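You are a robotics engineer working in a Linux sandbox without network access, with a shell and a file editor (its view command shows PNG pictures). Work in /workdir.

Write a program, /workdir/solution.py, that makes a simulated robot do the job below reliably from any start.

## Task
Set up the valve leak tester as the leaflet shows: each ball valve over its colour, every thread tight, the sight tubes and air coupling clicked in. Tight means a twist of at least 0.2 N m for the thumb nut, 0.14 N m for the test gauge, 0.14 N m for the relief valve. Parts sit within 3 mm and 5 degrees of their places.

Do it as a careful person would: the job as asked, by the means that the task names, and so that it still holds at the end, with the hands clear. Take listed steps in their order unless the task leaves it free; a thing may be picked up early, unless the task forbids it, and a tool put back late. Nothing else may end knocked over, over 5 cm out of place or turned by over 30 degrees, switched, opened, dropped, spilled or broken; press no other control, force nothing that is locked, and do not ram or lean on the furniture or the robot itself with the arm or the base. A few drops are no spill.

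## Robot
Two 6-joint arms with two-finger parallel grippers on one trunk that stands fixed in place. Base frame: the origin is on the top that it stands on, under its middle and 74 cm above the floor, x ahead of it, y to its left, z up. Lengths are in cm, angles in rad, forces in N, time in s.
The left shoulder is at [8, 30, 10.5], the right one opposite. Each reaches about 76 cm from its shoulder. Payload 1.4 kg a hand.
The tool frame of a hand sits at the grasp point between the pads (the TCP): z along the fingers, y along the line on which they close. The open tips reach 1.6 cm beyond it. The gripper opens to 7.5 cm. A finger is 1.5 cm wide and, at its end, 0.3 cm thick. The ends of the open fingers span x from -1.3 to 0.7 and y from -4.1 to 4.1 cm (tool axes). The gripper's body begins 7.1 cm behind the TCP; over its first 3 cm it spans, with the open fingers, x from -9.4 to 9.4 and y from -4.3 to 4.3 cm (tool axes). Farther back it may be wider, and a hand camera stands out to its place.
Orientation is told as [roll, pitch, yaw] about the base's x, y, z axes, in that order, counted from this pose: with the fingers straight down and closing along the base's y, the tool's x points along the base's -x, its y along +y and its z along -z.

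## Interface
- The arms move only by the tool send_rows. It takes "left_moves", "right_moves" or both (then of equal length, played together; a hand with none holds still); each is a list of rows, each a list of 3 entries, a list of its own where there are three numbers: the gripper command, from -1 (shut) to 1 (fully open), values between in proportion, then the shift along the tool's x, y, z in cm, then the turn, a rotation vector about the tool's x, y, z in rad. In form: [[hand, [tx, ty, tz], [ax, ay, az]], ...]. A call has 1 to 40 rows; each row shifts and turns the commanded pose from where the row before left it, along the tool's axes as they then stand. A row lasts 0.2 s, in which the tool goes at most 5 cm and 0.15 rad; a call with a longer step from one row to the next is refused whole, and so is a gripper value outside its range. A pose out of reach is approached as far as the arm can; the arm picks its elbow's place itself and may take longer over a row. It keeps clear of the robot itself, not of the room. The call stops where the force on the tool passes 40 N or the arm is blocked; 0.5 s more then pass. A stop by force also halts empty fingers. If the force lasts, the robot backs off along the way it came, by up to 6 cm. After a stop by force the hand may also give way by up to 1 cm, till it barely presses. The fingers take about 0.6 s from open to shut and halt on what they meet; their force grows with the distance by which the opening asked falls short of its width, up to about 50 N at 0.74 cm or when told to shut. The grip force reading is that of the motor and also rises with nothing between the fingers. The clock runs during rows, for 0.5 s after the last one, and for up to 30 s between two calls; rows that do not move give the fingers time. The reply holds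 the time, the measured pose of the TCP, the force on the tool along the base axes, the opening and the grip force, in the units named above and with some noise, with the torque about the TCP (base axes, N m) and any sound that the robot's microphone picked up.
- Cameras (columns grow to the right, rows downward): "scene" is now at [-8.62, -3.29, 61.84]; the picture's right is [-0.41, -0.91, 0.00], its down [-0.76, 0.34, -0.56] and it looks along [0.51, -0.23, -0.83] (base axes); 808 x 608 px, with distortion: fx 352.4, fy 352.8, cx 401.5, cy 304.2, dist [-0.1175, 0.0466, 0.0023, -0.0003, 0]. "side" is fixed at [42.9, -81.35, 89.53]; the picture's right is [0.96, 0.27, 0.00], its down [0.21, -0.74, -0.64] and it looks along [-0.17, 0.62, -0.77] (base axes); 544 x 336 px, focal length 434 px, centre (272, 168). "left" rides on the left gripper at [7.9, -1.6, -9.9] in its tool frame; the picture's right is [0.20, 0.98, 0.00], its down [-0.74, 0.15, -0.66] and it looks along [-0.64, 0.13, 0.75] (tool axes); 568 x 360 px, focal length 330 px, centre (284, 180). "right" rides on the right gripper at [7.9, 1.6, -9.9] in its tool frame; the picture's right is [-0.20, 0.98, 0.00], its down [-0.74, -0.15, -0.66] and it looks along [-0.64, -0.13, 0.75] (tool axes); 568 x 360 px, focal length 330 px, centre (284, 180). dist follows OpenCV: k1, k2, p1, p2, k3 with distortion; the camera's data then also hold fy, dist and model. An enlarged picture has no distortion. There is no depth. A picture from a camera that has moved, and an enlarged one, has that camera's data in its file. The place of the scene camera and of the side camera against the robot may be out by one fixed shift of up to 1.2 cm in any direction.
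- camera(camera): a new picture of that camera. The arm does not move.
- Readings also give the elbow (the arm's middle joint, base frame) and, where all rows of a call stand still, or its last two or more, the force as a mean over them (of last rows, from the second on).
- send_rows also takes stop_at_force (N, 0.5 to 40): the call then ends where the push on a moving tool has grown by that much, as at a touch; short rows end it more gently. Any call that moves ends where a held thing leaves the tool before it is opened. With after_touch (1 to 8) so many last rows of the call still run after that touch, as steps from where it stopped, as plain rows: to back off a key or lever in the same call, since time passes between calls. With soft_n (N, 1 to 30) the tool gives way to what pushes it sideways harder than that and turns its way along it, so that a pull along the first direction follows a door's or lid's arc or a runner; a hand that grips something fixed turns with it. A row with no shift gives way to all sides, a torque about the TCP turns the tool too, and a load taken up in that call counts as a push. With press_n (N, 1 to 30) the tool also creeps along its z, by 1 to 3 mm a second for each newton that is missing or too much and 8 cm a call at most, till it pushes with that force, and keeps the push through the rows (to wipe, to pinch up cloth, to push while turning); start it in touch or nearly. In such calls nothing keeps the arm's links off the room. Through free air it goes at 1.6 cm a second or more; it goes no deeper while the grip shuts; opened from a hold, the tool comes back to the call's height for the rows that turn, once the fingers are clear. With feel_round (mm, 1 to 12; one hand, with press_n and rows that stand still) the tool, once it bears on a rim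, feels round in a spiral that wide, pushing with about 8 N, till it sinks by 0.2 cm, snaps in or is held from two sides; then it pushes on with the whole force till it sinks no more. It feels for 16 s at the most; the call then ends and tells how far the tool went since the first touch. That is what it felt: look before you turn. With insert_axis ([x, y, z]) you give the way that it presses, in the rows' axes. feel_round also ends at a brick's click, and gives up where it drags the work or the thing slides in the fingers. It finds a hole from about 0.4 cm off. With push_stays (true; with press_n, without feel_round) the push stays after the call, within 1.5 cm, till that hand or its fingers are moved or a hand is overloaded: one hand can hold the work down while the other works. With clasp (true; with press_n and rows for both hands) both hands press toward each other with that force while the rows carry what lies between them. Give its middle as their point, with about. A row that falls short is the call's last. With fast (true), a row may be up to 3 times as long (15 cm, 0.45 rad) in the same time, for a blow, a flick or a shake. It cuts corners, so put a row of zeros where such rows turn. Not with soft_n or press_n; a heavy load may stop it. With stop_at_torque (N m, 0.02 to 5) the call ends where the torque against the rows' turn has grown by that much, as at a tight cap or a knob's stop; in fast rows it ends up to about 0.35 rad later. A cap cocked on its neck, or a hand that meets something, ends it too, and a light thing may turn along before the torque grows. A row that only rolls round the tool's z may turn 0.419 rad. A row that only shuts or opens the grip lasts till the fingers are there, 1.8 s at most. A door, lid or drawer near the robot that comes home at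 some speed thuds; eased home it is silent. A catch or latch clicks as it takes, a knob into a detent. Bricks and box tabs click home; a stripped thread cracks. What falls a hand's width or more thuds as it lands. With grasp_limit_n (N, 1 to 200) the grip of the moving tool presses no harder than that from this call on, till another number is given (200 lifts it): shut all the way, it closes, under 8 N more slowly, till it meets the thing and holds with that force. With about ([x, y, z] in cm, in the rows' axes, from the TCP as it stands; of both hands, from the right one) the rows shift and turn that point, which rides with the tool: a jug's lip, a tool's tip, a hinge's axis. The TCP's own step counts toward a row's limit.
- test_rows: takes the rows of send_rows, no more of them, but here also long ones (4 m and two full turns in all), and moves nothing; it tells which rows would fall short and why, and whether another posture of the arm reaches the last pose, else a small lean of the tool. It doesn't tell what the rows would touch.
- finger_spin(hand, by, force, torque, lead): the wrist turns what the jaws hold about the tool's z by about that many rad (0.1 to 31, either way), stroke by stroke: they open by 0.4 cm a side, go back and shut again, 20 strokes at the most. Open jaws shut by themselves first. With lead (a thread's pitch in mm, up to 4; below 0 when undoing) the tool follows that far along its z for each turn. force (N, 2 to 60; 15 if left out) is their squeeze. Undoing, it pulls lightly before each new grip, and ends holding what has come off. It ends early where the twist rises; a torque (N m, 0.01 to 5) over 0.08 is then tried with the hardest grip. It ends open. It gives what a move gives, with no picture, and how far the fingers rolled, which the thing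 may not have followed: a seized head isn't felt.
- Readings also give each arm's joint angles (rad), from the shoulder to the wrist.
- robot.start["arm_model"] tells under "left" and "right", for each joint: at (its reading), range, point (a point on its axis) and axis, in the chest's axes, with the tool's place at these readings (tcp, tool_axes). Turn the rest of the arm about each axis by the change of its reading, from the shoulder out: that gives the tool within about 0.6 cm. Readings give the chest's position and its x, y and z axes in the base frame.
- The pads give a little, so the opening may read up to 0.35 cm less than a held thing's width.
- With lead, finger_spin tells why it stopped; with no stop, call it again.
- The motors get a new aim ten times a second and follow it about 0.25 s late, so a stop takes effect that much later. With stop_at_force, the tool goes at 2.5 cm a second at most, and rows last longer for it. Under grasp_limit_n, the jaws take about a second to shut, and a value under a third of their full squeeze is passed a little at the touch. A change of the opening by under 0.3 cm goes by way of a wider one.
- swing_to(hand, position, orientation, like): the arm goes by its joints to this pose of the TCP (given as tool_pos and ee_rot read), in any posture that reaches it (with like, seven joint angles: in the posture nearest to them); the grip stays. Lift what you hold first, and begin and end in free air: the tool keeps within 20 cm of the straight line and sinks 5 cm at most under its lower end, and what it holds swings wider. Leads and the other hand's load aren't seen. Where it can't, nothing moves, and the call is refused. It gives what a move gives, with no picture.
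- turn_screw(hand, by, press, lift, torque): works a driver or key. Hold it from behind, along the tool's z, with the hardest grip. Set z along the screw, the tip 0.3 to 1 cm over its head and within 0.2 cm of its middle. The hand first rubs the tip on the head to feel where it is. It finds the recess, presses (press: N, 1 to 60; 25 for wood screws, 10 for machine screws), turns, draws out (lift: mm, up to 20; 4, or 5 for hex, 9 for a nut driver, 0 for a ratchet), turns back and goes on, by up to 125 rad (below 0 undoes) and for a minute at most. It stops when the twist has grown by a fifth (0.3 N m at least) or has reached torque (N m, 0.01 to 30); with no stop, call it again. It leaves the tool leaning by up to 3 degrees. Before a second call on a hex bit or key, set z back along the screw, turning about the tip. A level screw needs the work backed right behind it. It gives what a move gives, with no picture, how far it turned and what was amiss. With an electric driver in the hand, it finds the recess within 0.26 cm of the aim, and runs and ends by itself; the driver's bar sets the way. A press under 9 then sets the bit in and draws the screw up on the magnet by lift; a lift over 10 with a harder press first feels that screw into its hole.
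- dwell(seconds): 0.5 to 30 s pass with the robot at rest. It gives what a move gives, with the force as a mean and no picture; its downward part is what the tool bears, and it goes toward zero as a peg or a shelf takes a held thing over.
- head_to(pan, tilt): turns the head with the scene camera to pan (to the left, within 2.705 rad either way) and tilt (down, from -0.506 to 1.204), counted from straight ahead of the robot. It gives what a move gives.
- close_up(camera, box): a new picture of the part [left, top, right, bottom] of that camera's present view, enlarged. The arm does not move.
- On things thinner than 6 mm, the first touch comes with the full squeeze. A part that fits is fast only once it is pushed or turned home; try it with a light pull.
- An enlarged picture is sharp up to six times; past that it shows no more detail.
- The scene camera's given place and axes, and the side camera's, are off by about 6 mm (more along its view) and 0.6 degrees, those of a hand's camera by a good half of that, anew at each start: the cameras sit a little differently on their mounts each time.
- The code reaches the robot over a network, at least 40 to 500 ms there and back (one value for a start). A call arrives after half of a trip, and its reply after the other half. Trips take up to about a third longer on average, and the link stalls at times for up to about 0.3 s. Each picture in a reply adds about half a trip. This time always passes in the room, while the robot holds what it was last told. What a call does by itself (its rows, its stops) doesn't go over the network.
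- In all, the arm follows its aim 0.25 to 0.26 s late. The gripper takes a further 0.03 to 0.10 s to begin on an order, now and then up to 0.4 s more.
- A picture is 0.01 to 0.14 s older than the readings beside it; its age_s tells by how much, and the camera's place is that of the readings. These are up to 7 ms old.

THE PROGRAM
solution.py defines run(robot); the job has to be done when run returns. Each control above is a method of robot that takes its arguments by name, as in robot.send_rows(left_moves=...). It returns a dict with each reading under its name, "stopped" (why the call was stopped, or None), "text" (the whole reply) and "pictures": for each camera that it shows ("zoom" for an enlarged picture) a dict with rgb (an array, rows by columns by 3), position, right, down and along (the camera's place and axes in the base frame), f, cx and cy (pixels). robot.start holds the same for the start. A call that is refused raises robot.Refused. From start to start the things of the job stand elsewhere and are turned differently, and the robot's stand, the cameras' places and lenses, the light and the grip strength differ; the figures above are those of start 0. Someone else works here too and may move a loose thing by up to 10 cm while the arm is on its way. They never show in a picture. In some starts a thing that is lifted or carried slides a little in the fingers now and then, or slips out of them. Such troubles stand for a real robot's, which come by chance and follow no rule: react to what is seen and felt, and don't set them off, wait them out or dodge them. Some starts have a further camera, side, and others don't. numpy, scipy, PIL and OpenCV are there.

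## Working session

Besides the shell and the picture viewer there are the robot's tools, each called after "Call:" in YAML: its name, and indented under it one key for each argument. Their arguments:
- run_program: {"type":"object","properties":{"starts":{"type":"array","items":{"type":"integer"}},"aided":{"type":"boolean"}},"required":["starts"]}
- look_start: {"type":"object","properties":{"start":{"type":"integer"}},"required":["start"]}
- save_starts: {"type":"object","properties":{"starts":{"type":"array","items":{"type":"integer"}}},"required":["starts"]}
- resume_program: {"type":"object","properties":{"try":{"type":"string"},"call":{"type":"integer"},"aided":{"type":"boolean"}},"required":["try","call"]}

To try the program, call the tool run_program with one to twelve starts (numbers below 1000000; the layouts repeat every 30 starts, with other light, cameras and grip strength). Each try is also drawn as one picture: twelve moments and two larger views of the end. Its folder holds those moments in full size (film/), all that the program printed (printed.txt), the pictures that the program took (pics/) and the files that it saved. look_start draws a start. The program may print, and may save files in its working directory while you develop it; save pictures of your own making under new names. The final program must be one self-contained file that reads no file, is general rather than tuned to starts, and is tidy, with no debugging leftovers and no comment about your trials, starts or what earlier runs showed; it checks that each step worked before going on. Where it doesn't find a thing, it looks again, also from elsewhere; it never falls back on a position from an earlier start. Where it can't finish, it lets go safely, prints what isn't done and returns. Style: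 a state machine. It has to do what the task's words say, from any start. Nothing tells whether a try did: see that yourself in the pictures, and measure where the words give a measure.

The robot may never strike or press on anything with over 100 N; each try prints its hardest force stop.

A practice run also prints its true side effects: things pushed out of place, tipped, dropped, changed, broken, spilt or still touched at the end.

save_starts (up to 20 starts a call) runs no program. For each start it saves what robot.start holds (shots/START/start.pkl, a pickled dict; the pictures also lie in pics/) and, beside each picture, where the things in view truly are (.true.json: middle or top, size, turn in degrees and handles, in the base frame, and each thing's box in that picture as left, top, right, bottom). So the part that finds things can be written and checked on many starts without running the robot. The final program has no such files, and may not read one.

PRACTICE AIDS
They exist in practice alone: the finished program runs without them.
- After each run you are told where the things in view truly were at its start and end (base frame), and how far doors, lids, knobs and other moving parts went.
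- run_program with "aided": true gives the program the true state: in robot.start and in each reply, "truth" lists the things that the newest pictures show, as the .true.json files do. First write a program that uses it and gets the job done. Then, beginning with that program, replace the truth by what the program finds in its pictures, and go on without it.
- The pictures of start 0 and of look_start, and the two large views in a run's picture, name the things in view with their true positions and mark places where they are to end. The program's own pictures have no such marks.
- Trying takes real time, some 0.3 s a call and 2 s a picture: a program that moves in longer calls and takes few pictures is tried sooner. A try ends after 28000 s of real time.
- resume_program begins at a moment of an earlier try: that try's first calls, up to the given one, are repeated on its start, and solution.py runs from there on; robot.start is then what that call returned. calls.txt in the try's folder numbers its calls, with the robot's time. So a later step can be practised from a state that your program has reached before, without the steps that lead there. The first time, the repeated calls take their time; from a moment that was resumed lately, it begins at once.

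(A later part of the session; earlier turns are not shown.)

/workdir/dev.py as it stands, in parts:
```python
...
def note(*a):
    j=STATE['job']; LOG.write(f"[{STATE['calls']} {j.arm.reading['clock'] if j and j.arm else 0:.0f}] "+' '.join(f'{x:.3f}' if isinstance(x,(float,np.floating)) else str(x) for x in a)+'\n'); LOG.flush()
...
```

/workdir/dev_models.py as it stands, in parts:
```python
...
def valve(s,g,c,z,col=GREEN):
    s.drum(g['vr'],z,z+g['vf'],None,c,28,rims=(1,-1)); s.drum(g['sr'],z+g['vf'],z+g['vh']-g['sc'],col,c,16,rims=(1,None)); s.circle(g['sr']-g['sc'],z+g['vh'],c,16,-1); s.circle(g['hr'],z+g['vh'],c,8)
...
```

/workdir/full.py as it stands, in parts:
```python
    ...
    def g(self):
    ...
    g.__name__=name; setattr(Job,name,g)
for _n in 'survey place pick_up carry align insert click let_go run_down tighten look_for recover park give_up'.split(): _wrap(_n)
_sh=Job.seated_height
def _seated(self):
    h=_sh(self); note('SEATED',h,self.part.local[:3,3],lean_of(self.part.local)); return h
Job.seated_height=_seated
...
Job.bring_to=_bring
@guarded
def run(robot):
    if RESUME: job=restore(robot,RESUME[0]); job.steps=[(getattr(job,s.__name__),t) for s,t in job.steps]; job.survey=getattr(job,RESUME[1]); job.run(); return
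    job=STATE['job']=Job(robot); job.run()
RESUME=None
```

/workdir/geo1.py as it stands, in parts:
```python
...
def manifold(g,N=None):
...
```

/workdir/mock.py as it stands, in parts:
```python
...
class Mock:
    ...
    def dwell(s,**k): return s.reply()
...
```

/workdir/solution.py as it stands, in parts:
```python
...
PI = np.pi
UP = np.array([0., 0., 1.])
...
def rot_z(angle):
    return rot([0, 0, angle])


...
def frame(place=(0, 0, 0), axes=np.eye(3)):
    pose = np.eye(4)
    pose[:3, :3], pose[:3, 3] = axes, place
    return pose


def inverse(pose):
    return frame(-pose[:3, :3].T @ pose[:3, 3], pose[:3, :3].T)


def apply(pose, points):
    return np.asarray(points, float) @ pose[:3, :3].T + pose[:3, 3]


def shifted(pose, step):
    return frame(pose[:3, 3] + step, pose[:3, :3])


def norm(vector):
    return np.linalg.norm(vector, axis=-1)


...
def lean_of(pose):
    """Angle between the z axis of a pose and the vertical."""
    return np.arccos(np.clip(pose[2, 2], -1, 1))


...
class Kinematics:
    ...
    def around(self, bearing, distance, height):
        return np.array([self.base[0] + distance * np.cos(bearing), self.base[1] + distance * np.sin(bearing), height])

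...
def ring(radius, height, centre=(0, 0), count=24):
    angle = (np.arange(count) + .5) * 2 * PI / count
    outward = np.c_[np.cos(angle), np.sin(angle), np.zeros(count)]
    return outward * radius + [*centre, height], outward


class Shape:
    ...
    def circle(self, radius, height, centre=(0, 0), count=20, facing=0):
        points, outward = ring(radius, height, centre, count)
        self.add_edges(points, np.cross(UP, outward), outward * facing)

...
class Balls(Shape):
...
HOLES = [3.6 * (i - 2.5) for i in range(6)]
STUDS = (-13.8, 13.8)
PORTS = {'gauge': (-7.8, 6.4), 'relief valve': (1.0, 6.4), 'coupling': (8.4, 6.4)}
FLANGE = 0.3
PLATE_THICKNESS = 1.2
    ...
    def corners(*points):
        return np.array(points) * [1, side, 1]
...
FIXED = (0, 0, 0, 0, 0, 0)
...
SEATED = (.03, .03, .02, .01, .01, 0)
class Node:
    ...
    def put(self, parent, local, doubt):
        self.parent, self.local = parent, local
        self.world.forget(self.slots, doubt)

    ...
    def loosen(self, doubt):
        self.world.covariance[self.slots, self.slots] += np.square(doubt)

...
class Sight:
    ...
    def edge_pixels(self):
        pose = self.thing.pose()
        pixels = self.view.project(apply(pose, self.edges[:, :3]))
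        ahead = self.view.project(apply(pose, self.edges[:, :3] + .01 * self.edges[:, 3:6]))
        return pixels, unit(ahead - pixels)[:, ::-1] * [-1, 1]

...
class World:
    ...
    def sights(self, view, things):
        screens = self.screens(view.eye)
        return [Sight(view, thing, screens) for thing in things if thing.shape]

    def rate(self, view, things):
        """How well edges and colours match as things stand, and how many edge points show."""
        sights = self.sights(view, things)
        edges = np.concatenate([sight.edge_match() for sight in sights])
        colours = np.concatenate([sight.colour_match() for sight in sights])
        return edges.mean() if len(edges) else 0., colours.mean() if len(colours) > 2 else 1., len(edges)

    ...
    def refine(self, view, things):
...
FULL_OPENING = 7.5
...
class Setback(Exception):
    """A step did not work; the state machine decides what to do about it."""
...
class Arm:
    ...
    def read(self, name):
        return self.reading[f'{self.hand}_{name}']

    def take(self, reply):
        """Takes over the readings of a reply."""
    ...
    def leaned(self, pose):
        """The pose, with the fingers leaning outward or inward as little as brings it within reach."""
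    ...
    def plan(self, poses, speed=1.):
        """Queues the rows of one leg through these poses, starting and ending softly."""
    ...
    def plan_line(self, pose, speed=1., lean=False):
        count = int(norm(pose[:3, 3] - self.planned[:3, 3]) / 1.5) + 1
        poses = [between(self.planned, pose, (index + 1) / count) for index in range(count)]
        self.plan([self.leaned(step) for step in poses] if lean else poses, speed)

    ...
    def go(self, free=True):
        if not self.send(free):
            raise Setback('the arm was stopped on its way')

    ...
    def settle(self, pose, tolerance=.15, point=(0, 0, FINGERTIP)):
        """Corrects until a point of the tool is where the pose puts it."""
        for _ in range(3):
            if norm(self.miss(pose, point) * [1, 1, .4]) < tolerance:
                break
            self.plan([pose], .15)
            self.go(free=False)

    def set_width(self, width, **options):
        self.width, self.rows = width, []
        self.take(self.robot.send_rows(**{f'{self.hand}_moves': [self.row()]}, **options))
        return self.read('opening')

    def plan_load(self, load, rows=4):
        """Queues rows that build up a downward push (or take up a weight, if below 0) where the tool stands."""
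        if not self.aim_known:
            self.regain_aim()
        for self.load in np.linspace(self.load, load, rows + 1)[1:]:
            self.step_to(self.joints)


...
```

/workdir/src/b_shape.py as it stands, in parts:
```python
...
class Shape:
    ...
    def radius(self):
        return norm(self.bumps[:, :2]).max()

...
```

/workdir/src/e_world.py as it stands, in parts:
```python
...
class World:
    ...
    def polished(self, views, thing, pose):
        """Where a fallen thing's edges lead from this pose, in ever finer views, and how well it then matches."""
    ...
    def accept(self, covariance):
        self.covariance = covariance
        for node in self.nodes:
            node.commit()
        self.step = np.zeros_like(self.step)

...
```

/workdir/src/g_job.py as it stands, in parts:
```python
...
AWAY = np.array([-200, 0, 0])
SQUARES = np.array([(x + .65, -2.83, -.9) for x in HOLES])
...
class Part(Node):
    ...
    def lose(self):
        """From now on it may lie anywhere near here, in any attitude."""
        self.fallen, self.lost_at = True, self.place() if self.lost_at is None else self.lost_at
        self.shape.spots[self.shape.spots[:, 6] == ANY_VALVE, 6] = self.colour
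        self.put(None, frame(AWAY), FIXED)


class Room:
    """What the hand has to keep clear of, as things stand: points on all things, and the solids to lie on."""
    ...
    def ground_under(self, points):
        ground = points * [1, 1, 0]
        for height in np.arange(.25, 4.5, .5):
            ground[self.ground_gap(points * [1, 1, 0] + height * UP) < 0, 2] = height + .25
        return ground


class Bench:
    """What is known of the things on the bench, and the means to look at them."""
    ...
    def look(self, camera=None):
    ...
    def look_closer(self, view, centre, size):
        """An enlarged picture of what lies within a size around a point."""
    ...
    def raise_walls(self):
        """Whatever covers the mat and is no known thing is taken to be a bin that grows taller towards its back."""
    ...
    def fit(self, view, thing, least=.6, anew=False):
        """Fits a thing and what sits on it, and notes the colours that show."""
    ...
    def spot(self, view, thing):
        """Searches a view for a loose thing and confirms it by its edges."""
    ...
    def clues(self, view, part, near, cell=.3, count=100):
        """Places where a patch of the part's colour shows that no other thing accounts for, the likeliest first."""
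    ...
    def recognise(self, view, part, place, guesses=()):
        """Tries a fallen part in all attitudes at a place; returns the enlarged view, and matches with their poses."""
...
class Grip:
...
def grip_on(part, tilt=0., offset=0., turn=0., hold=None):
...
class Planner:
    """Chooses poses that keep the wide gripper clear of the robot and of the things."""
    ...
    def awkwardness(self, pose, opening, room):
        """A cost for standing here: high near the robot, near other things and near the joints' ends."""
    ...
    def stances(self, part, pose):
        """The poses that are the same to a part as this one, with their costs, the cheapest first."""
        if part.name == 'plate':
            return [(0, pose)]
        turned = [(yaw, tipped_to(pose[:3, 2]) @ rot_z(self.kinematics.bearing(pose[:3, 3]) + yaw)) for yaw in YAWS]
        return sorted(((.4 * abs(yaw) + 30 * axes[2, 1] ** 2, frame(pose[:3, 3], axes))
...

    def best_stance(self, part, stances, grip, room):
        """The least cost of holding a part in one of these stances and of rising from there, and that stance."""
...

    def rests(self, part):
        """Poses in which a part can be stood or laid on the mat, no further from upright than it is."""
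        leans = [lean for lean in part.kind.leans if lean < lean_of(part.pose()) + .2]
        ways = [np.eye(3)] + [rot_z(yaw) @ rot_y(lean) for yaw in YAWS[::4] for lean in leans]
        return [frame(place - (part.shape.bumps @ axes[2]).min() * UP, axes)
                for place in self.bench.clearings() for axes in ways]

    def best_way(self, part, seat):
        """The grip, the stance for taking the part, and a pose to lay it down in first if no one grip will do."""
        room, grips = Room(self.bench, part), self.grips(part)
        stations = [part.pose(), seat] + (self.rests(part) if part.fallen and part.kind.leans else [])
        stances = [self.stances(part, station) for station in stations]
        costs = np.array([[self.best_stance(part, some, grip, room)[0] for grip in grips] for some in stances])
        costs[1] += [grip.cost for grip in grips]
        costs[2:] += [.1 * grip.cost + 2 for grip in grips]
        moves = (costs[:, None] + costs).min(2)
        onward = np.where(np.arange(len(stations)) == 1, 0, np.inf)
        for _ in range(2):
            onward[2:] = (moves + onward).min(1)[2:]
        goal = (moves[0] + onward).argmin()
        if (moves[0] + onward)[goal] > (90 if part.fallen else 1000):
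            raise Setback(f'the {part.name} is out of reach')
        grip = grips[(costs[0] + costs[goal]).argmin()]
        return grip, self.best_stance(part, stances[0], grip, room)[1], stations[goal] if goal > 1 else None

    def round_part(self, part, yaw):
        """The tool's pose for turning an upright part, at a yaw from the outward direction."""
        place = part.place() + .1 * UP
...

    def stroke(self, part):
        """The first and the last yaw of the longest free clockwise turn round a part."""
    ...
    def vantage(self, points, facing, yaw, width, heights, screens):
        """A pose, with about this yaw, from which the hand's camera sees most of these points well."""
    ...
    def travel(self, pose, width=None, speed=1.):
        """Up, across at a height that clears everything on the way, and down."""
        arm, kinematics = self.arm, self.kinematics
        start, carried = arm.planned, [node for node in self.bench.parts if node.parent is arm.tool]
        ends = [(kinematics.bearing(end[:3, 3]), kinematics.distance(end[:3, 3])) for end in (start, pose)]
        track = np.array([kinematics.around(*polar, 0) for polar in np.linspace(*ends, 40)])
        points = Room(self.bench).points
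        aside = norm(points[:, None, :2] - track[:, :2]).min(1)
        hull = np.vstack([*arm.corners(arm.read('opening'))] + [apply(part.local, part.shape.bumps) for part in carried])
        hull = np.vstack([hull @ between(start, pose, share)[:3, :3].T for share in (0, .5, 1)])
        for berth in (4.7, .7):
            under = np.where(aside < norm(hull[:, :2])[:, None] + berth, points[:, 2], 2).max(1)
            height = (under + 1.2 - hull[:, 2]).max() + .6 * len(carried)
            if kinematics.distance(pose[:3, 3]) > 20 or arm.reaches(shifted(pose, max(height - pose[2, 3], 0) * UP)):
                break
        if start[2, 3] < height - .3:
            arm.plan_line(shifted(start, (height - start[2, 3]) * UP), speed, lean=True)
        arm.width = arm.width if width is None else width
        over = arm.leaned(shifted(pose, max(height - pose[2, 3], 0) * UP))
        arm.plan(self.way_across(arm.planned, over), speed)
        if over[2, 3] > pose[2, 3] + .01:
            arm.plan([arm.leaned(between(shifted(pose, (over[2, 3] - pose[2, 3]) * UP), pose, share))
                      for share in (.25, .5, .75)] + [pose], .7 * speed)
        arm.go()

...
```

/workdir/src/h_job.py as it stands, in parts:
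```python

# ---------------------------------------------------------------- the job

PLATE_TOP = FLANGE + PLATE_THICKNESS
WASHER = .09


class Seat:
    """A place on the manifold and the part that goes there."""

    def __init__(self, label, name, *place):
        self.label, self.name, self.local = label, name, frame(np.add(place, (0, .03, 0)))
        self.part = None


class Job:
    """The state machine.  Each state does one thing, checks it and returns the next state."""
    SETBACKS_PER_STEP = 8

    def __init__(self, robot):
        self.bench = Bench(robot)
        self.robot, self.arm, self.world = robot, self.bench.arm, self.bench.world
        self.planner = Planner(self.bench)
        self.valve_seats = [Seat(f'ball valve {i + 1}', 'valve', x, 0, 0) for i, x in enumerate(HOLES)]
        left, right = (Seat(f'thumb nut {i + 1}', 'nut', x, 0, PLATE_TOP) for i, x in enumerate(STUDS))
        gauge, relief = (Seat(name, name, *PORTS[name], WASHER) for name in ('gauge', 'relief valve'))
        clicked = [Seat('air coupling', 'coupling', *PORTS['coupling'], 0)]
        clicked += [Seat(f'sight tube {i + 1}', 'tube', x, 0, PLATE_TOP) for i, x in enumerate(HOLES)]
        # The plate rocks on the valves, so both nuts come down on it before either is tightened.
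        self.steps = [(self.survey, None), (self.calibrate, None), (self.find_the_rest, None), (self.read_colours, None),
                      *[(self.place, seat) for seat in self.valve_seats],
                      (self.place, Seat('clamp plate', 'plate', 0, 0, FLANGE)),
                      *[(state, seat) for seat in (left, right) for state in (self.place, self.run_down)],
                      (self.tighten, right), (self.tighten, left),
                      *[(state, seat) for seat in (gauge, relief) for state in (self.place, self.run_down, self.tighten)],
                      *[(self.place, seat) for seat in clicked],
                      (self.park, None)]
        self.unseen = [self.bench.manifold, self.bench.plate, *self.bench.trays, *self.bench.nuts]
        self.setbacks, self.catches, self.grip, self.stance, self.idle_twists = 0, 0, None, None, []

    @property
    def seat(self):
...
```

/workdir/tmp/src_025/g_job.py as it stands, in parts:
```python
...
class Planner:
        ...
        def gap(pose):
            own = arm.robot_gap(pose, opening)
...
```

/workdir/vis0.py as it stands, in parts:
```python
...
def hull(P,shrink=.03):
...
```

```bash
cd /workdir && python3 - <<'E'
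def sub(s,a,b):
    assert s.count(a)==1,(s.count(a),a); return s.replace(a,b)
p='src/g_job.py'; s=open(p).read()
s=sub(s,'''np.where(aside < norm(hull[:, :2])[:, None] + berth, points[:, 2], 2).max(1)
            height = (under + 1.2 - hull[:, 2]).max() + .6 * len(carried)''','''np.where(aside < (norm(hull[:, :2])[:, None] + berth).clip(6), points[:, 2], 2).max(1)
            height = (under + 1.2 - hull[:, 2]).max() + sum(.1 * part.shape.radius() for part in carried)''')
open(p,'w').write(s)
open('src/h_job.py','w').write('''

# ---------------------------------------------------------------- the job

PLATE_TOP = FLANGE + PLATE_THICKNESS
WASHER = .09


class Seat:
    """A place on the manifold and the part that goes there."""

    def __init__(self, label, name, *place):
        self.label, self.name, self.local = label, name, frame(np.add(place, (0, .03, 0)))
        self.part = None


class Job:
    """The state machine.  Each state does one thing, checks it and returns the next state."""
    SETBACKS_PER_STEP = 12

    def __init__(self, robot):
        self.bench = Bench(robot)
        self.robot, self.arm, self.world = robot, self.bench.arm, self.bench.world
        self.planner = Planner(self.bench)
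        self.valve_seats = [Seat(f'ball valve {i + 1}', 'valve', x, 0, 0) for i, x in enumerate(HOLES)]
        left, right = (Seat(f'thumb nut {i + 1}', 'nut', x, 0, PLATE_TOP) for i, x in enumerate(STUDS))
        gauge, relief = (Seat(name, name, *PORTS[name], WASHER) for name in ('gauge', 'relief valve'))
        clicked = [Seat('air coupling', 'coupling', *PORTS['coupling'], 0)]
        clicked += [Seat(f'sight tube {i + 1}', 'tube', x, 0, PLATE_TOP) for i, x in enumerate(HOLES)]
        self.outer_seats = [left, right, gauge, relief, *clicked]
        # The plate rocks on the valves, so both nuts come down on it before either is tightened.
        self.steps = [(self.survey, None), (self.calibrate, None), (self.find_the_rest, None), (self.read_colours, None),
                      *[(self.place, seat) for seat in self.valve_seats],
                      (self.place, Seat('clamp plate', 'plate', 0, 0, FLANGE)),
                      *[(state, seat) for seat in (left, right) for state in (self.place, self.run_down)],
                      (self.tighten, right), (self.tighten, left),
                      *[(state, seat) for seat in (gauge, relief) for state in (self.place, self.run_down, self.tighten)],
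                      *[(self.place, seat) for seat in clicked],
                      (self.park, None), (self.inspect, None)]
        self.unseen = [self.bench.manifold, self.bench.plate, *self.bench.trays, *self.bench.nuts]
        self.grip = self.stance = self.rest = None
        self.setbacks, self.catches, self.idle_twists = 0, 0, []

    @property
    def step(self):
        return self.steps[0][0]

    @property
    def seat(self):
        return self.steps[0][1]

    @property
    def part(self):
        return self.seat and self.seat.part

    def run(self):
        state = self.step
        while state:
            if self.setbacks >= self.SETBACKS_PER_STEP:
                self.give_up()
                break
            try:
                state = state()
            except (Setback, self.robot.Refused) as trouble:
                print(f'Setback: {trouble}.')
                self.setbacks += 1
                state = self.recover
        for state, seat in self.steps:
            print('Not done:', state.__name__.replace('_', ' '), seat.label if seat else '')
        if not self.steps:
            print('The leak tester is set up.')

    def next_step(self):
        self.steps.pop(0)
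        self.setbacks = self.catches = 0
        return self.step if self.steps else None

    # ------------------------------------------------------------ looking

    def lookouts(self):
        """Places round the arm's base from which the hand sees the bench and leaves it free to the scene camera."""
        kinematics, room = self.arm.kinematics, Room(self.bench)
        poses = [kinematics.pose(kinematics.around(self.bench.heading + turn * kinematics.side, 22, 15))
                 for turn in (1, -1, 0, 1.6, -1.6, .5, -.5)]
        return [pose for pose in poses if self.planner.awkwardness(pose, self.arm.width, room) < 4]

    def tour(self):
        """Pauses where the arm stands, and then at one lookout after the other."""
        yield
        for pose in self.lookouts():
            self.planner.travel(pose)
            yield

    def look_from(self, yaw, points, facing=UP, width=FULL_OPENING, heights=(10.5, 14.5), screens=()):
        self.planner.travel(self.planner.vantage(points, facing, yaw, width, heights, list(screens)), width)
        return self.bench.look()

    def look_round(self, yaw, place, radius, heights=(10.5, 14.5)):
        """A picture of the surroundings of a place, from where other things hide little of them."""
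        others = [(node.shape, inverse(node.pose())) for node in self.world.nodes
                  if node.shape and node.name not in ('finger', 'forearm', 'upper arm') and node is not self.part]
        points = place + np.vstack([ring(share * radius, 0, count=8)[0] for share in (.3, 1)])
        view = self.look_from(yaw, points, heights=heights, screens=others)
        self.bench.fit(view, self.bench.manifold)
        return view

    def see_manifold(self, yaw, points, facing=UP, width=FULL_OPENING):
        bench, pose = self.bench, self.bench.manifold.pose()
        view = self.look_from(yaw, apply(pose, points), pose[:3, :3] @ facing, width)
        return bench.fit(view, bench.manifold, .65) or bench.spot(view, bench.manifold)

    def still_there(self):
        """Looks whether the loose part stands where it was, and refines its place."""
        owner = self.part.parent or self.part
        owner.loosen((.15, .15, .12, .003, .003, .01))
        view = self.bench.look()
        return self.bench.fit(view, owner, .55 if self.part.fallen else .62) and self.world.rate(view, [self.part])[0] > .5

    def look_at_held(self):
        """Measures how the part sits in the fingers, where it may have slid, and where its seat is."""
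        view, part = self.bench.look(), self.part
        if not self.holding():
            raise Setback(f'the {part.name} has slipped out of the fingers')
        long = part.name == 'plate'
        part.loosen((.03, .01, .03, .005, .01, .003 * long))
        steady, covariance = self.world.fit(view, [part], .4, keep=False), self.world.covariance.copy()
        part.loosen((.5, .02, .5, .02, .2, .02 * long))
        if self.world.fit(view, [part], keep=False) < max(steady + .06, .66):
            self.world.covariance = covariance
        self.world.fit(view, [part])
        self.bench.fit(view, self.bench.manifold)

    def seated_height(self, view=None):
        """Measures how high the part stands over its seat; endless if it is not seen upright there."""
        view, part = view or self.bench.look(), self.part
        self.bench.fit(view, self.bench.manifold) or self.world.fit(view, [part])
        offset = part.local[:3, 3] - self.seat.local[:3, 3]
        if self.world.rate(view, [part])[0] < .5 or norm(offset[:2]) > .25 or lean_of(part.local) > .07:
            return np.inf
        return offset[2]

    def sits_well(self, view=None):
        """Looks afresh whether the part has come to rest on its seat."""
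        part = self.part
        rest = part.kind.rest if part.kind.pitch and self.step in (self.place, self.run_down) else 0
        height = rest if self.step == self.place else np.clip(part.local[2, 3] - self.seat.local[2, 3], 0, rest)
        part.put(self.bench.manifold, shifted(self.seat.local, height * UP), (.1, .1, .15, .02, .02, 0))
        return self.seated_height(view) < rest + .25

    # ------------------------------------------------------------ small moves

    def seat_pose(self):
        return self.bench.manifold.pose() @ self.seat.local

    def tool_over_seat(self, height):
        """The tool's pose that stands the held part upright at a height over its seat."""
        return shifted(self.seat_pose() @ self.stance, height * UP) @ inverse(self.part.local)

    def tool_over_part(self, gap):
        """The tool's pose straight above its grip, with the fingertips higher than the part by a gap."""
        pose = self.part.pose() @ self.grip.pose
        top = apply(self.part.pose(), self.part.shape.bumps)[:, 2].max()
        return shifted(pose, (top + gap - apply(pose, self.arm.corners(self.grip.opening)[0])[:, 2].min()) * UP)

    def height(self):
        return (self.part.place() - self.seat_pose()[:3, 3])[2]

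    def bring_to(self, height, free=False):
        self.arm.plan_line(self.tool_over_seat(height), .3)
        self.arm.go(free)

    def rise(self, by):
        self.arm.plan_line(shifted(self.arm.pose(), by * UP), .6, lean=True)
        self.arm.go()

    def holding(self):
        return self.arm.width == 0 and -.45 < self.arm.read('opening') - self.grip.width < .25

    def grasp(self, squeeze):
        self.arm.set_width(0, grasp_limit_n=squeeze)
        if not self.holding():
            raise Setback(f'the fingers missed the {self.part.name}')

    def held_stance(self, pose):
        """The cost and the stance in which the part, as it sits in the fingers, is best brought to a pose."""
        grip = Grip(inverse(self.part.local), self.grip.width, self.grip.opening)
        return self.planner.best_stance(self.part, self.planner.stances(self.part, pose), grip, Room(self.bench))

    def reach_round(self, yaw):
        """Brings the open fingers down round the seated part."""
        arm, part = self.arm, self.part
        self.grip, above = grip_on(part), (part.kind.top - part.kind.tips + .8) * UP
        self.planner.travel(arm.leaned(shifted(self.planner.round_part(part, yaw), above)), self.grip.opening)
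        if self.seated_height() == np.inf:
            raise Setback(f'the {part.name} is not seen on its seat')
        arm.settle(arm.leaned(shifted(self.planner.round_part(part, yaw), above)), .4)
        arm.plan_line(self.planner.round_part(part, yaw), .5, lean=True)
        arm.go()

    def turn(self, start, end):
        yaws = np.linspace(start, end, int(abs(end - start) / .1) + 2)[1:]
        self.arm.plan([self.planner.round_part(self.part, yaw) for yaw in yaws])
        self.arm.go(free=self.arm.width > 0)
        return self.arm.read('moment')[2]

    def stop_and_feel(self):
        self.arm.rows, self.arm.aim_known = [], False
        self.arm.take(self.robot.dwell(seconds=1))

    # ------------------------------------------------------------ states: getting to know the bench

    def survey(self):
        bench = self.bench
        for _ in self.tour():
            view = bench.look('scene')
            self.unseen = [thing for thing in self.unseen if not bench.spot(view, thing)]
            if bench.manifold not in self.unseen:
                bench.raise_walls()
                return self.next_step
        raise Setback('the manifold is not to be seen')

    def calibrate(self):
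        """Looks at the manifold from three postures, which shows the errors of the arm's readings."""
        points = self.bench.manifold.shape.spots[:, :3]
        views = ((0, points, 7.5), (1.4, points[points[:, 0] < 3], 4.5), (-1.4, points[points[:, 0] > -3], 2.))
        if sum(bool(self.see_manifold(yaw, some, UP, width)) for yaw, some, width in views) < 2:
            raise Setback('the hand camera does not see the manifold')
        return self.next_step

    def find_the_rest(self):
        if not self.spot_unseen():
            raise Setback(f'the {self.unseen[0].name} is not to be seen')
        self.bench.raise_walls()
        return self.next_step

    def spot_unseen(self):
        for _ in self.tour():
            for camera in (self.arm.hand, 'scene') if self.unseen else ():
                view = self.bench.look(camera)
                self.unseen = [thing for thing in self.unseen if not self.bench.spot(view, thing)]
            if not self.unseen:
                return True
        return False

    def read_colours(self):
        for yaw in (0, 1.5, -1.5, .7, -.7):
            unread = SQUARES[self.bench.strip.max(1) < .7]
            if len(unread):
                self.see_manifold(yaw, unread[:1] if self.setbacks else unread, np.array([0, -1., 0]))
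        if (self.bench.strip.max(1) < .4).sum() > 1:
            raise Setback('the colours on the manifold cannot be read')
        return self.next_step

    # ------------------------------------------------------------ states: a part from its place to its seat

    def choose(self):
        """The loose part for this seat: one that has fallen, the valve of its colour, else the nearest."""
        if self.part and self.part.fallen:
            return self.part
        loose = [part for part in self.bench.parts if part.name == self.seat.name and part.parent is not self.bench.manifold]
        loose.sort(key=lambda part: norm(part.place() - self.seat_pose()[:3, 3]))
        if self.seat.name != 'valve':
            return loose[0]
        squares = self.bench.strip[self.valve_seats.index(self.seat):] + .02
        valves = np.array([valve.votes for valve in loose]) + .02
        alike = (squares / squares.sum(1, keepdims=True)) @ (valves / valves.sum(1, keepdims=True)).T
        return loose[linear_sum_assignment(alike.round(1), maximize=True)[1][0]]

    def place(self):
        """Chooses a part and takes the open hand over it."""
        self.seat.part = part = self.choose()
        if part.name == 'plate' and part.pose()[:3, 0] @ self.seat_pose()[:3, 0] < 0:
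            part.local = part.local @ frame(axes=rot_z(PI))
        self.grip, stance, self.rest = self.planner.best_way(part, self.seat_pose())
        part.local = part.local @ inverse(part.pose()) @ stance
        self.planner.travel(self.tool_over_part(.8), self.grip.opening)
        if not self.still_there():
            return self.look_for
        return self.pick_up if self.choose().colour == part.colour else self.place

    def pick_up(self):
        arm, part, kind = self.arm, self.part, self.part.kind
        arm.settle(self.tool_over_part(.5), .6)
        arm.plan_line(self.tool_over_part(.5), .5)
        arm.plan_line(part.pose() @ self.grip.pose, .5)
        arm.go()
        self.still_there()
        arm.settle(part.pose() @ self.grip.pose, .2)
        self.grasp(kind.squeeze)
        local = inverse(arm.pose()) @ part.pose()
        if part.fallen:
            local[:3, :3] = self.grip.pose[:3, :3].T
        local[1, 3] = 0
        part.put(arm.tool, local, (.1, .03, .08, .015, .03 + .04 * part.fallen, .015 * (part.name == 'plate' or part.fallen)))
        arm.load_point, arm.sounds = local[:3, 3], ''
        arm.plan_load(-kind.weight, 2)
        self.rise(min(kind.lead_in, 1.7) + .8)
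        self.look_at_held()
        return self.carry if self.rest is None else self.lay_down

    def carry(self):
        kind = self.part.kind
        cost, stance = self.held_stance(self.seat_pose())
        if cost > 60 and kind.leans:
            self.rest = None
            return self.lay_down
        if cost == np.inf:
            raise Setback(f'the {self.part.name} sits askew in the fingers')
        self.stance = inverse(self.seat_pose()) @ stance
        self.planner.travel(self.arm.leaned(self.tool_over_seat(kind.lead_in + 1.2)), speed=.6 if kind.weight else 1)
        self.look_at_held()
        return self.align

    def align(self):
        kind = self.part.kind
        self.bring_to(kind.lead_in + .4, free=not self.catches)
        self.look_at_held()
        self.arm.settle(self.tool_over_seat(kind.lead_in + .2), .12, self.part.local[:3, 3])
        return self.insert

    def insert(self):
        """Lowers the part by short steps, so that the soft arm pushes only gently where it catches."""
        kind = self.part.kind
        self.arm.sounds = ''
        while self.height() > kind.rest + .15:
            before = self.height()
            self.bring_to(max(before - .65, kind.rest - .2))
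            if kind.weight:
                self.look_at_held()
            if self.height() > before - .12 or lean_of(self.part.pose()) > (.04 if kind.weight else .12):
                self.catches += 1
                if self.catches % 5 == 0:
                    raise Setback(f'the {self.part.name} does not go in')
                return self.align
        return self.click if kind.clicks else self.let_go

    def click(self):
        """Pushes harder step by step until the catch is heard."""
        for force in (4, 9, 14, 19, 24):
            if 'snap' not in self.arm.sounds:
                self.arm.plan_load(force, 1)
                self.bring_to(max(self.height() - .25, -.1))
        if 'snap' not in self.arm.sounds:
            raise Setback(f'the {self.part.name} has not clicked in')
        self.arm.plan_load(2, 2)
        self.bring_to(self.height())
        return self.let_go

    def let_go(self):
        arm, part, kind = self.arm, self.part, self.part.kind
        if kind.weight:
            arm.plan_load(0, 3)
            arm.go(free=False)
        arm.set_width(self.grip.opening)
        arm.load = 0
        part.put(self.bench.manifold, self.seat.local, SEATED)
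        self.rise(kind.top - kind.tips + 1)
        if not self.sits_well() or 'pop' in arm.sounds:
            raise Setback(f'the {part.name} is not seen to sit well')
        return self.next_step

    # ------------------------------------------------------------ states: threads

    def run_down(self):
        """Spins the part down its thread, stroke by stroke, until it all but touches."""
        arm, part, kind = self.arm, self.part, self.part.kind
        first, last = self.planner.stroke(part)
        self.reach_round(first)
        expected = np.inf
        for _ in range(int(2 * kind.rest / kind.pitch * 2 * PI / (first - last)) + 3):
            height = self.seated_height()
            if height == np.inf:
                raise Setback(f'the {part.name} is not seen on its seat')
            angle = min((height - .02) / kind.pitch * 2 * PI, first - last)
            if angle < .6 or expected < height < .1:
                return self.next_step
            expected = height - .4 * angle / (2 * PI) * kind.pitch
            self.grasp(14)
            self.idle_twists.append(self.turn(first, first - angle))
            arm.set_width(self.grip.opening)
            part.local[2, 3] -= angle / (2 * PI) * kind.pitch
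            part.loosen((0, 0, .03, 0, 0, 0))
            self.turn(first - angle, first)
        raise Setback(f'the {part.name} does not take its thread')

    def tighten(self):
        """Turns on in small steps until the twist, beyond the joints' friction, is twice what is asked."""
        arm, kind = self.arm, self.part.kind
        friction = np.median(self.idle_twists)
        first, last = self.planner.stroke(self.part)
        self.reach_round(first)
        for _ in range(int(16 / (first - last)) + 1):
            self.grasp(200)
            yaw, twist = first, .1
            while yaw > last and twist < 2 * kind.twist:
                step = min(.07 if twist > .06 else .25, yaw - last + .01)
                twist, yaw = self.turn(yaw, yaw - step) - friction, yaw - step
            arm.set_width(self.grip.opening)
            if twist >= 2 * kind.twist:
                break
            self.turn(yaw, first)
        self.rise(kind.top - kind.tips + 1)
        self.part.loosen((0, 0, .1, 0, 0, 0))
        if self.seated_height() > .15 or twist < 2 * kind.twist:
            raise Setback(f'the {self.part.name} does not come tight')
        return self.next_step

    # ------------------------------------------------------------ states: when something has gone wrong

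    def recover(self):
        """Gets the hand clear and decides where to take the step up again."""
        arm, part = self.arm, self.part
        self.stop_and_feel()
        if not part:
            return self.step
        if part.parent is arm.tool and self.holding():
            arm.load = -part.kind.weight
            self.rise(np.clip(part.kind.lead_in + 1.2 - self.height(), .5, 4))
            self.look_at_held()
            return self.lay_down if self.rest is not None or part.kind.leans and self.setbacks % 3 == 0 else self.carry
        if part.parent is arm.tool:
            part.lose()
        arm.load = 0
        if self.grip and arm.width < self.grip.opening:
            arm.set_width(self.grip.opening)
        if arm.pose()[2, 3] < 13:
            self.rise(3)
        if part.parent is self.bench.manifold:
            return self.verify
        if part.fallen:
            part.lose()
        return self.search if part.fallen else self.place

    def verify(self):
        """Looks from other sides whether a part sits on its seat; if not, it has to be fitted anew."""
        part = self.part
        for yaw in (1.2, -1.2, 0) if 'pop' not in self.arm.sounds else ():
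            if self.sits_well(self.look_round(yaw, part.middle() + part.kind.top / 2 * UP, min(part.shape.radius() + 1, 9))):
                return self.next_step if self.step in (self.place, self.verify) else self.step
        order = [self.place, self.run_down, self.tighten, self.verify] if part.kind.pitch else [self.place, self.verify]
        self.steps[:0] = [(state, self.seat) for state in order[:order.index(self.step)]]
        part.lose()
        return self.search

    def look_for(self):
        """A loose thing is not where it was: someone has moved it, or it has been knocked out of its place."""
        self.setbacks += 1
        self.unseen = [self.part.parent or self.part]
        if not self.part.fallen and self.setbacks < 4 and self.spot_unseen():
            return self.place
        self.part.lose()
        return self.search

    def search(self):
        """Looks for a lost part round where it was last known, and then from all the lookouts."""
        bench, part = self.bench, self.part
        near = Room(bench).ground_under(part.lost_at[None])[0] + UP

        def views():
            for yaw in np.roll((1.2, -1.2, 0), self.setbacks):
                yield self.look_round(yaw, near, 8, heights=(14.5,))
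                yield bench.look('scene')
            for _ in self.tour():
                yield bench.look()
                yield bench.look('scene')
        for view in views():
            if view.eye is bench.scene_camera:
                bench.fit(view, bench.manifold)
            for place in bench.clues(view, part, near)[:2]:
                match, pose = max(bench.recognise(view, part, place)[1], key=lambda pair: pair[0], default=(0, None))
                if match > .58:
                    part.put(None, pose, FALLEN)
                    return self.study
        raise Setback(f'the {part.name} is not to be found')

    def study(self):
        """Looks at a fallen part from side after side until the pictures agree on how it lies."""
        part, sightings, guesses = self.part, [], [self.part.pose()]

        def support(pose):
            return np.mean([max([match for match, other in found if alike(part, pose, other)] + [.5]) for found in sightings])
        for count, yaw in enumerate((1.2, -1.2, .2, -1.8, 1.8), 1):
            middle = part.middle()
            view = self.look_round(yaw, middle, min(part.shape.radius() + 2, 9))
            close, found = self.bench.recognise(view, part, middle, guesses)
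            sightings.append(found)
            poses = sorted((pose for some in sightings[::-1] for _, pose in some), key=support, reverse=True)
            guesses = [poses[0], next((pose for pose in poses if not alike(part, pose, poses[0])), poses[0])]
            match, pose = self.world.polished([close], part, guesses[0])
            part.put(None, pose if match > .6 else guesses[0], (3, 3, 3, .06, .06, .06))
            if count > 1 and match > .6 < support(guesses[0]) > support(guesses[1]) + .012 * (5 - count) - .001:
                self.world.accept(self.world.refine(close, [part]))
                part.lost_at = None
                return self.place
            if count > 1 and support(guesses[0]) < .56:
                break
        raise Setback(f'it is not clear how the {part.name} lies')

    def lay_down(self):
        """Puts the part down on the mat, so that it can be gripped anew."""
        arm, part = self.arm, self.part
        self.setbacks += 1
        options = [(*self.held_stance(rest), 4 * lean_of(rest))
                   for rest in (self.planner.rests(part, PI) if self.rest is None else [self.rest])]
        cost, stance, _ = min(options, key=lambda option: option[0] + option[2], default=(np.inf, None, 0))
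        self.rest = None
        if cost == np.inf:
            raise Setback(f'there is no place to lay the {part.name} down')
        self.planner.travel(arm.leaned(shifted(stance, 1.5 * UP) @ inverse(part.local)))
        self.look_at_held()
        for height in np.arange(.5, -1, -.25):
            arm.plan_line(shifted(stance, height * UP) @ inverse(part.local), .3)
            arm.go(free=False)
            if height < .1 and part.place()[2] > stance[2, 3] + height + .12:
                break
        arm.set_width(max(self.grip.opening, 2 * part.shape.radius() + .75))
        part.fallen = True
        part.put(None, stance, FALLEN)
        self.rise(np.ptp(part.shape.bumps @ stance[2, :3]) + 1)
        return self.study

    def give_up(self):
        """Puts down what the hand holds and takes it clear, as far as that can be done."""
        for move in (self.stop_and_feel, self.put_away, lambda: self.arm.set_width(max(self.arm.width, 5.5)),
                     lambda: self.rise(5), self.withdraw):
            try:
                move()
            except (Setback, self.robot.Refused) as trouble:
                print(f'Setback: {trouble}.')

    def put_away(self):
        """Sets a held part down on the mat or, failing that, on what lies under it."""
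        part = self.part
        if part and part.parent is self.arm.tool and self.holding():
            if part.kind.leans:
                self.lay_down()
            else:
                points = apply(part.pose(), part.shape.bumps)
                self.rise(-(points - Room(self.bench).ground_under(points))[:, 2].min())

    # ------------------------------------------------------------ states: the end

    def withdraw(self):
        poses = self.lookouts()
        if poses:
            self.planner.travel(poses[0])
        else:
            self.rise(6)

    def park(self):
        self.withdraw()
        return self.next_step

    def inspect(self):
        """Looks the finished tester over; a part that does not seem to be in its seat is looked into."""
        bench = self.bench
        view = bench.look_closer(bench.look('scene'), apply(bench.manifold.pose(), [0, 2, 2]), 50)
        if bench.fit(view, bench.manifold):
            ratings = [(self.world.rate(view, [seat.part]), seat) for seat in self.outer_seats]
            doubtful = [(self.verify, seat) for (edges, _, count), seat in ratings if count > 40 and edges < .45]
            self.steps += doubtful + [(self.park, None)] * bool(doubtful)
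        return self.next_step


def run(robot):
    Job(robot).run()
''')
p='src/g_job.py'; s=open(p).read()
s=sub(s,'''    def rests(self, part):
        """Poses in which a part can be stood or laid on the mat, no further from upright than it is."""
        leans = [lean for lean in part.kind.leans if lean < lean_of(part.pose()) + .2]''','''    def rests(self, part, most_lean):
        """Poses in which a part can be stood or laid on the mat."""
        leans = [lean for lean in part.kind.leans if lean < most_lean]''')
s=sub(s,'''        stations = [part.pose(), seat] + (self.rests(part) if part.fallen and part.kind.leans else [])
''','''        stations = [part.pose(), seat]
        if part.fallen and part.kind.leans:
            stations += self.rests(part, lean_of(part.pose()) + .2)
''')
s=sub(s,'''        """From now on it may lie anywhere near here, in any attitude."""
        self.fallen, self.lost_at = True, self.place() if self.lost_at is None else self.lost_at
''','''        """From now on it may lie anywhere near here, in any attitude."""
        if self.place()[0] > AWAY[0]:
            self.lost_at = self.place()
        self.fallen = True
''')
open(p,'w').write(s)
p='src/h_job.py'; s=open(p).read()
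s=sub(s,"                part.lost_at = None\n","")
open(p,'w').write(s)

p='full.py'; s=open(p).read()
s=s.replace("'survey place pick_up carry align insert click let_go run_down tighten look_for recover park give_up'","'survey calibrate find_the_rest read_colours place pick_up carry align insert click let_go run_down tighten look_for recover verify search study lay_down park inspect give_up'")
s=s.replace("def _seated(self):\n    h=_sh(self)","def _seated(self,*a):\n    h=_sh(self,*a)")
s=s.replace("job.survey=getattr(job,RESUME[1]); job.run(); return","getattr(job,RESUME[1]); _resume(job,getattr(job,RESUME[1])); return")
s=s.replace("@guarded\n","""def _resume(job,first):
    real=Job.step; used=[]
    def once(s):
        if used: return real.fget(s)
        used.append(1); return first
    Job.step=property(once); job.run()
_rec=Bench.recognise
def _recognise(self,view,part,place,guesses=()):
    t0=time.process_time(); close,found=_rec(self,view,part,place,guesses); top=sorted(found,key=lambda p:-p[0])[:4]
    note('RECOGNISE',part.name,np.round(place,1),[(round(float(m),2),round(float(np.degrees(lean_of(p)))),np.round(apply(p,part.shape.middle()),1).tolist()) for m,p in top],f'{time.process_time()-t0:.0f}s')
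    if top:
        part.put(None,top[0][1],FIXED); o=close.rgb[:,:,::-1].copy()
        for p in self.world.sights(close,[part])[0].edge_pixels()[0]: cv2.circle(o,tuple(np.round(p*16).astype(int)),12,(0,255,255),-1,cv2.LINE_AA,4)
        cv2.imwrite(f'r{STATE["calls"]:04d}.jpg',o); part.put(None,frame(AWAY),FIXED)
    return close,found
Bench.recognise=_recognise
_bw=Planner.best_way
def _best_way(self,part,seat):
    t0=time.process_time(); g,st,rest=_bw(self,part,seat)
    if part.fallen:
        tool=st@g.pose; note('WAY lean',np.degrees(lean_of(part.pose())),'at',np.round(part.middle(),1),'grip',np.degrees(np.arctan2(g.pose[0,2],-g.pose[2,2])),g.width,'tool tilt',np.degrees(np.arctan2(-tool[2,0],-tool[2,2])),'cost',self.awkwardness(tool,g.opening,Room(self.bench,part)),'rest',rest is not None and (np.round(rest[:3,3],1),np.degrees(lean_of(rest))),f'{time.process_time()-t0:.0f}s')
    return g,st,rest
Planner.best_way=_best_way
@guarded
""")
open(p,'w').write(s)
E
python3 build.py dev.py full.py && python3 -m pyflakes solution.py 2>/dev/null | head; python3 -c "import ast;ast.parse(open('/workdir/solution.py').read())"
```

```text
2327 lines
```

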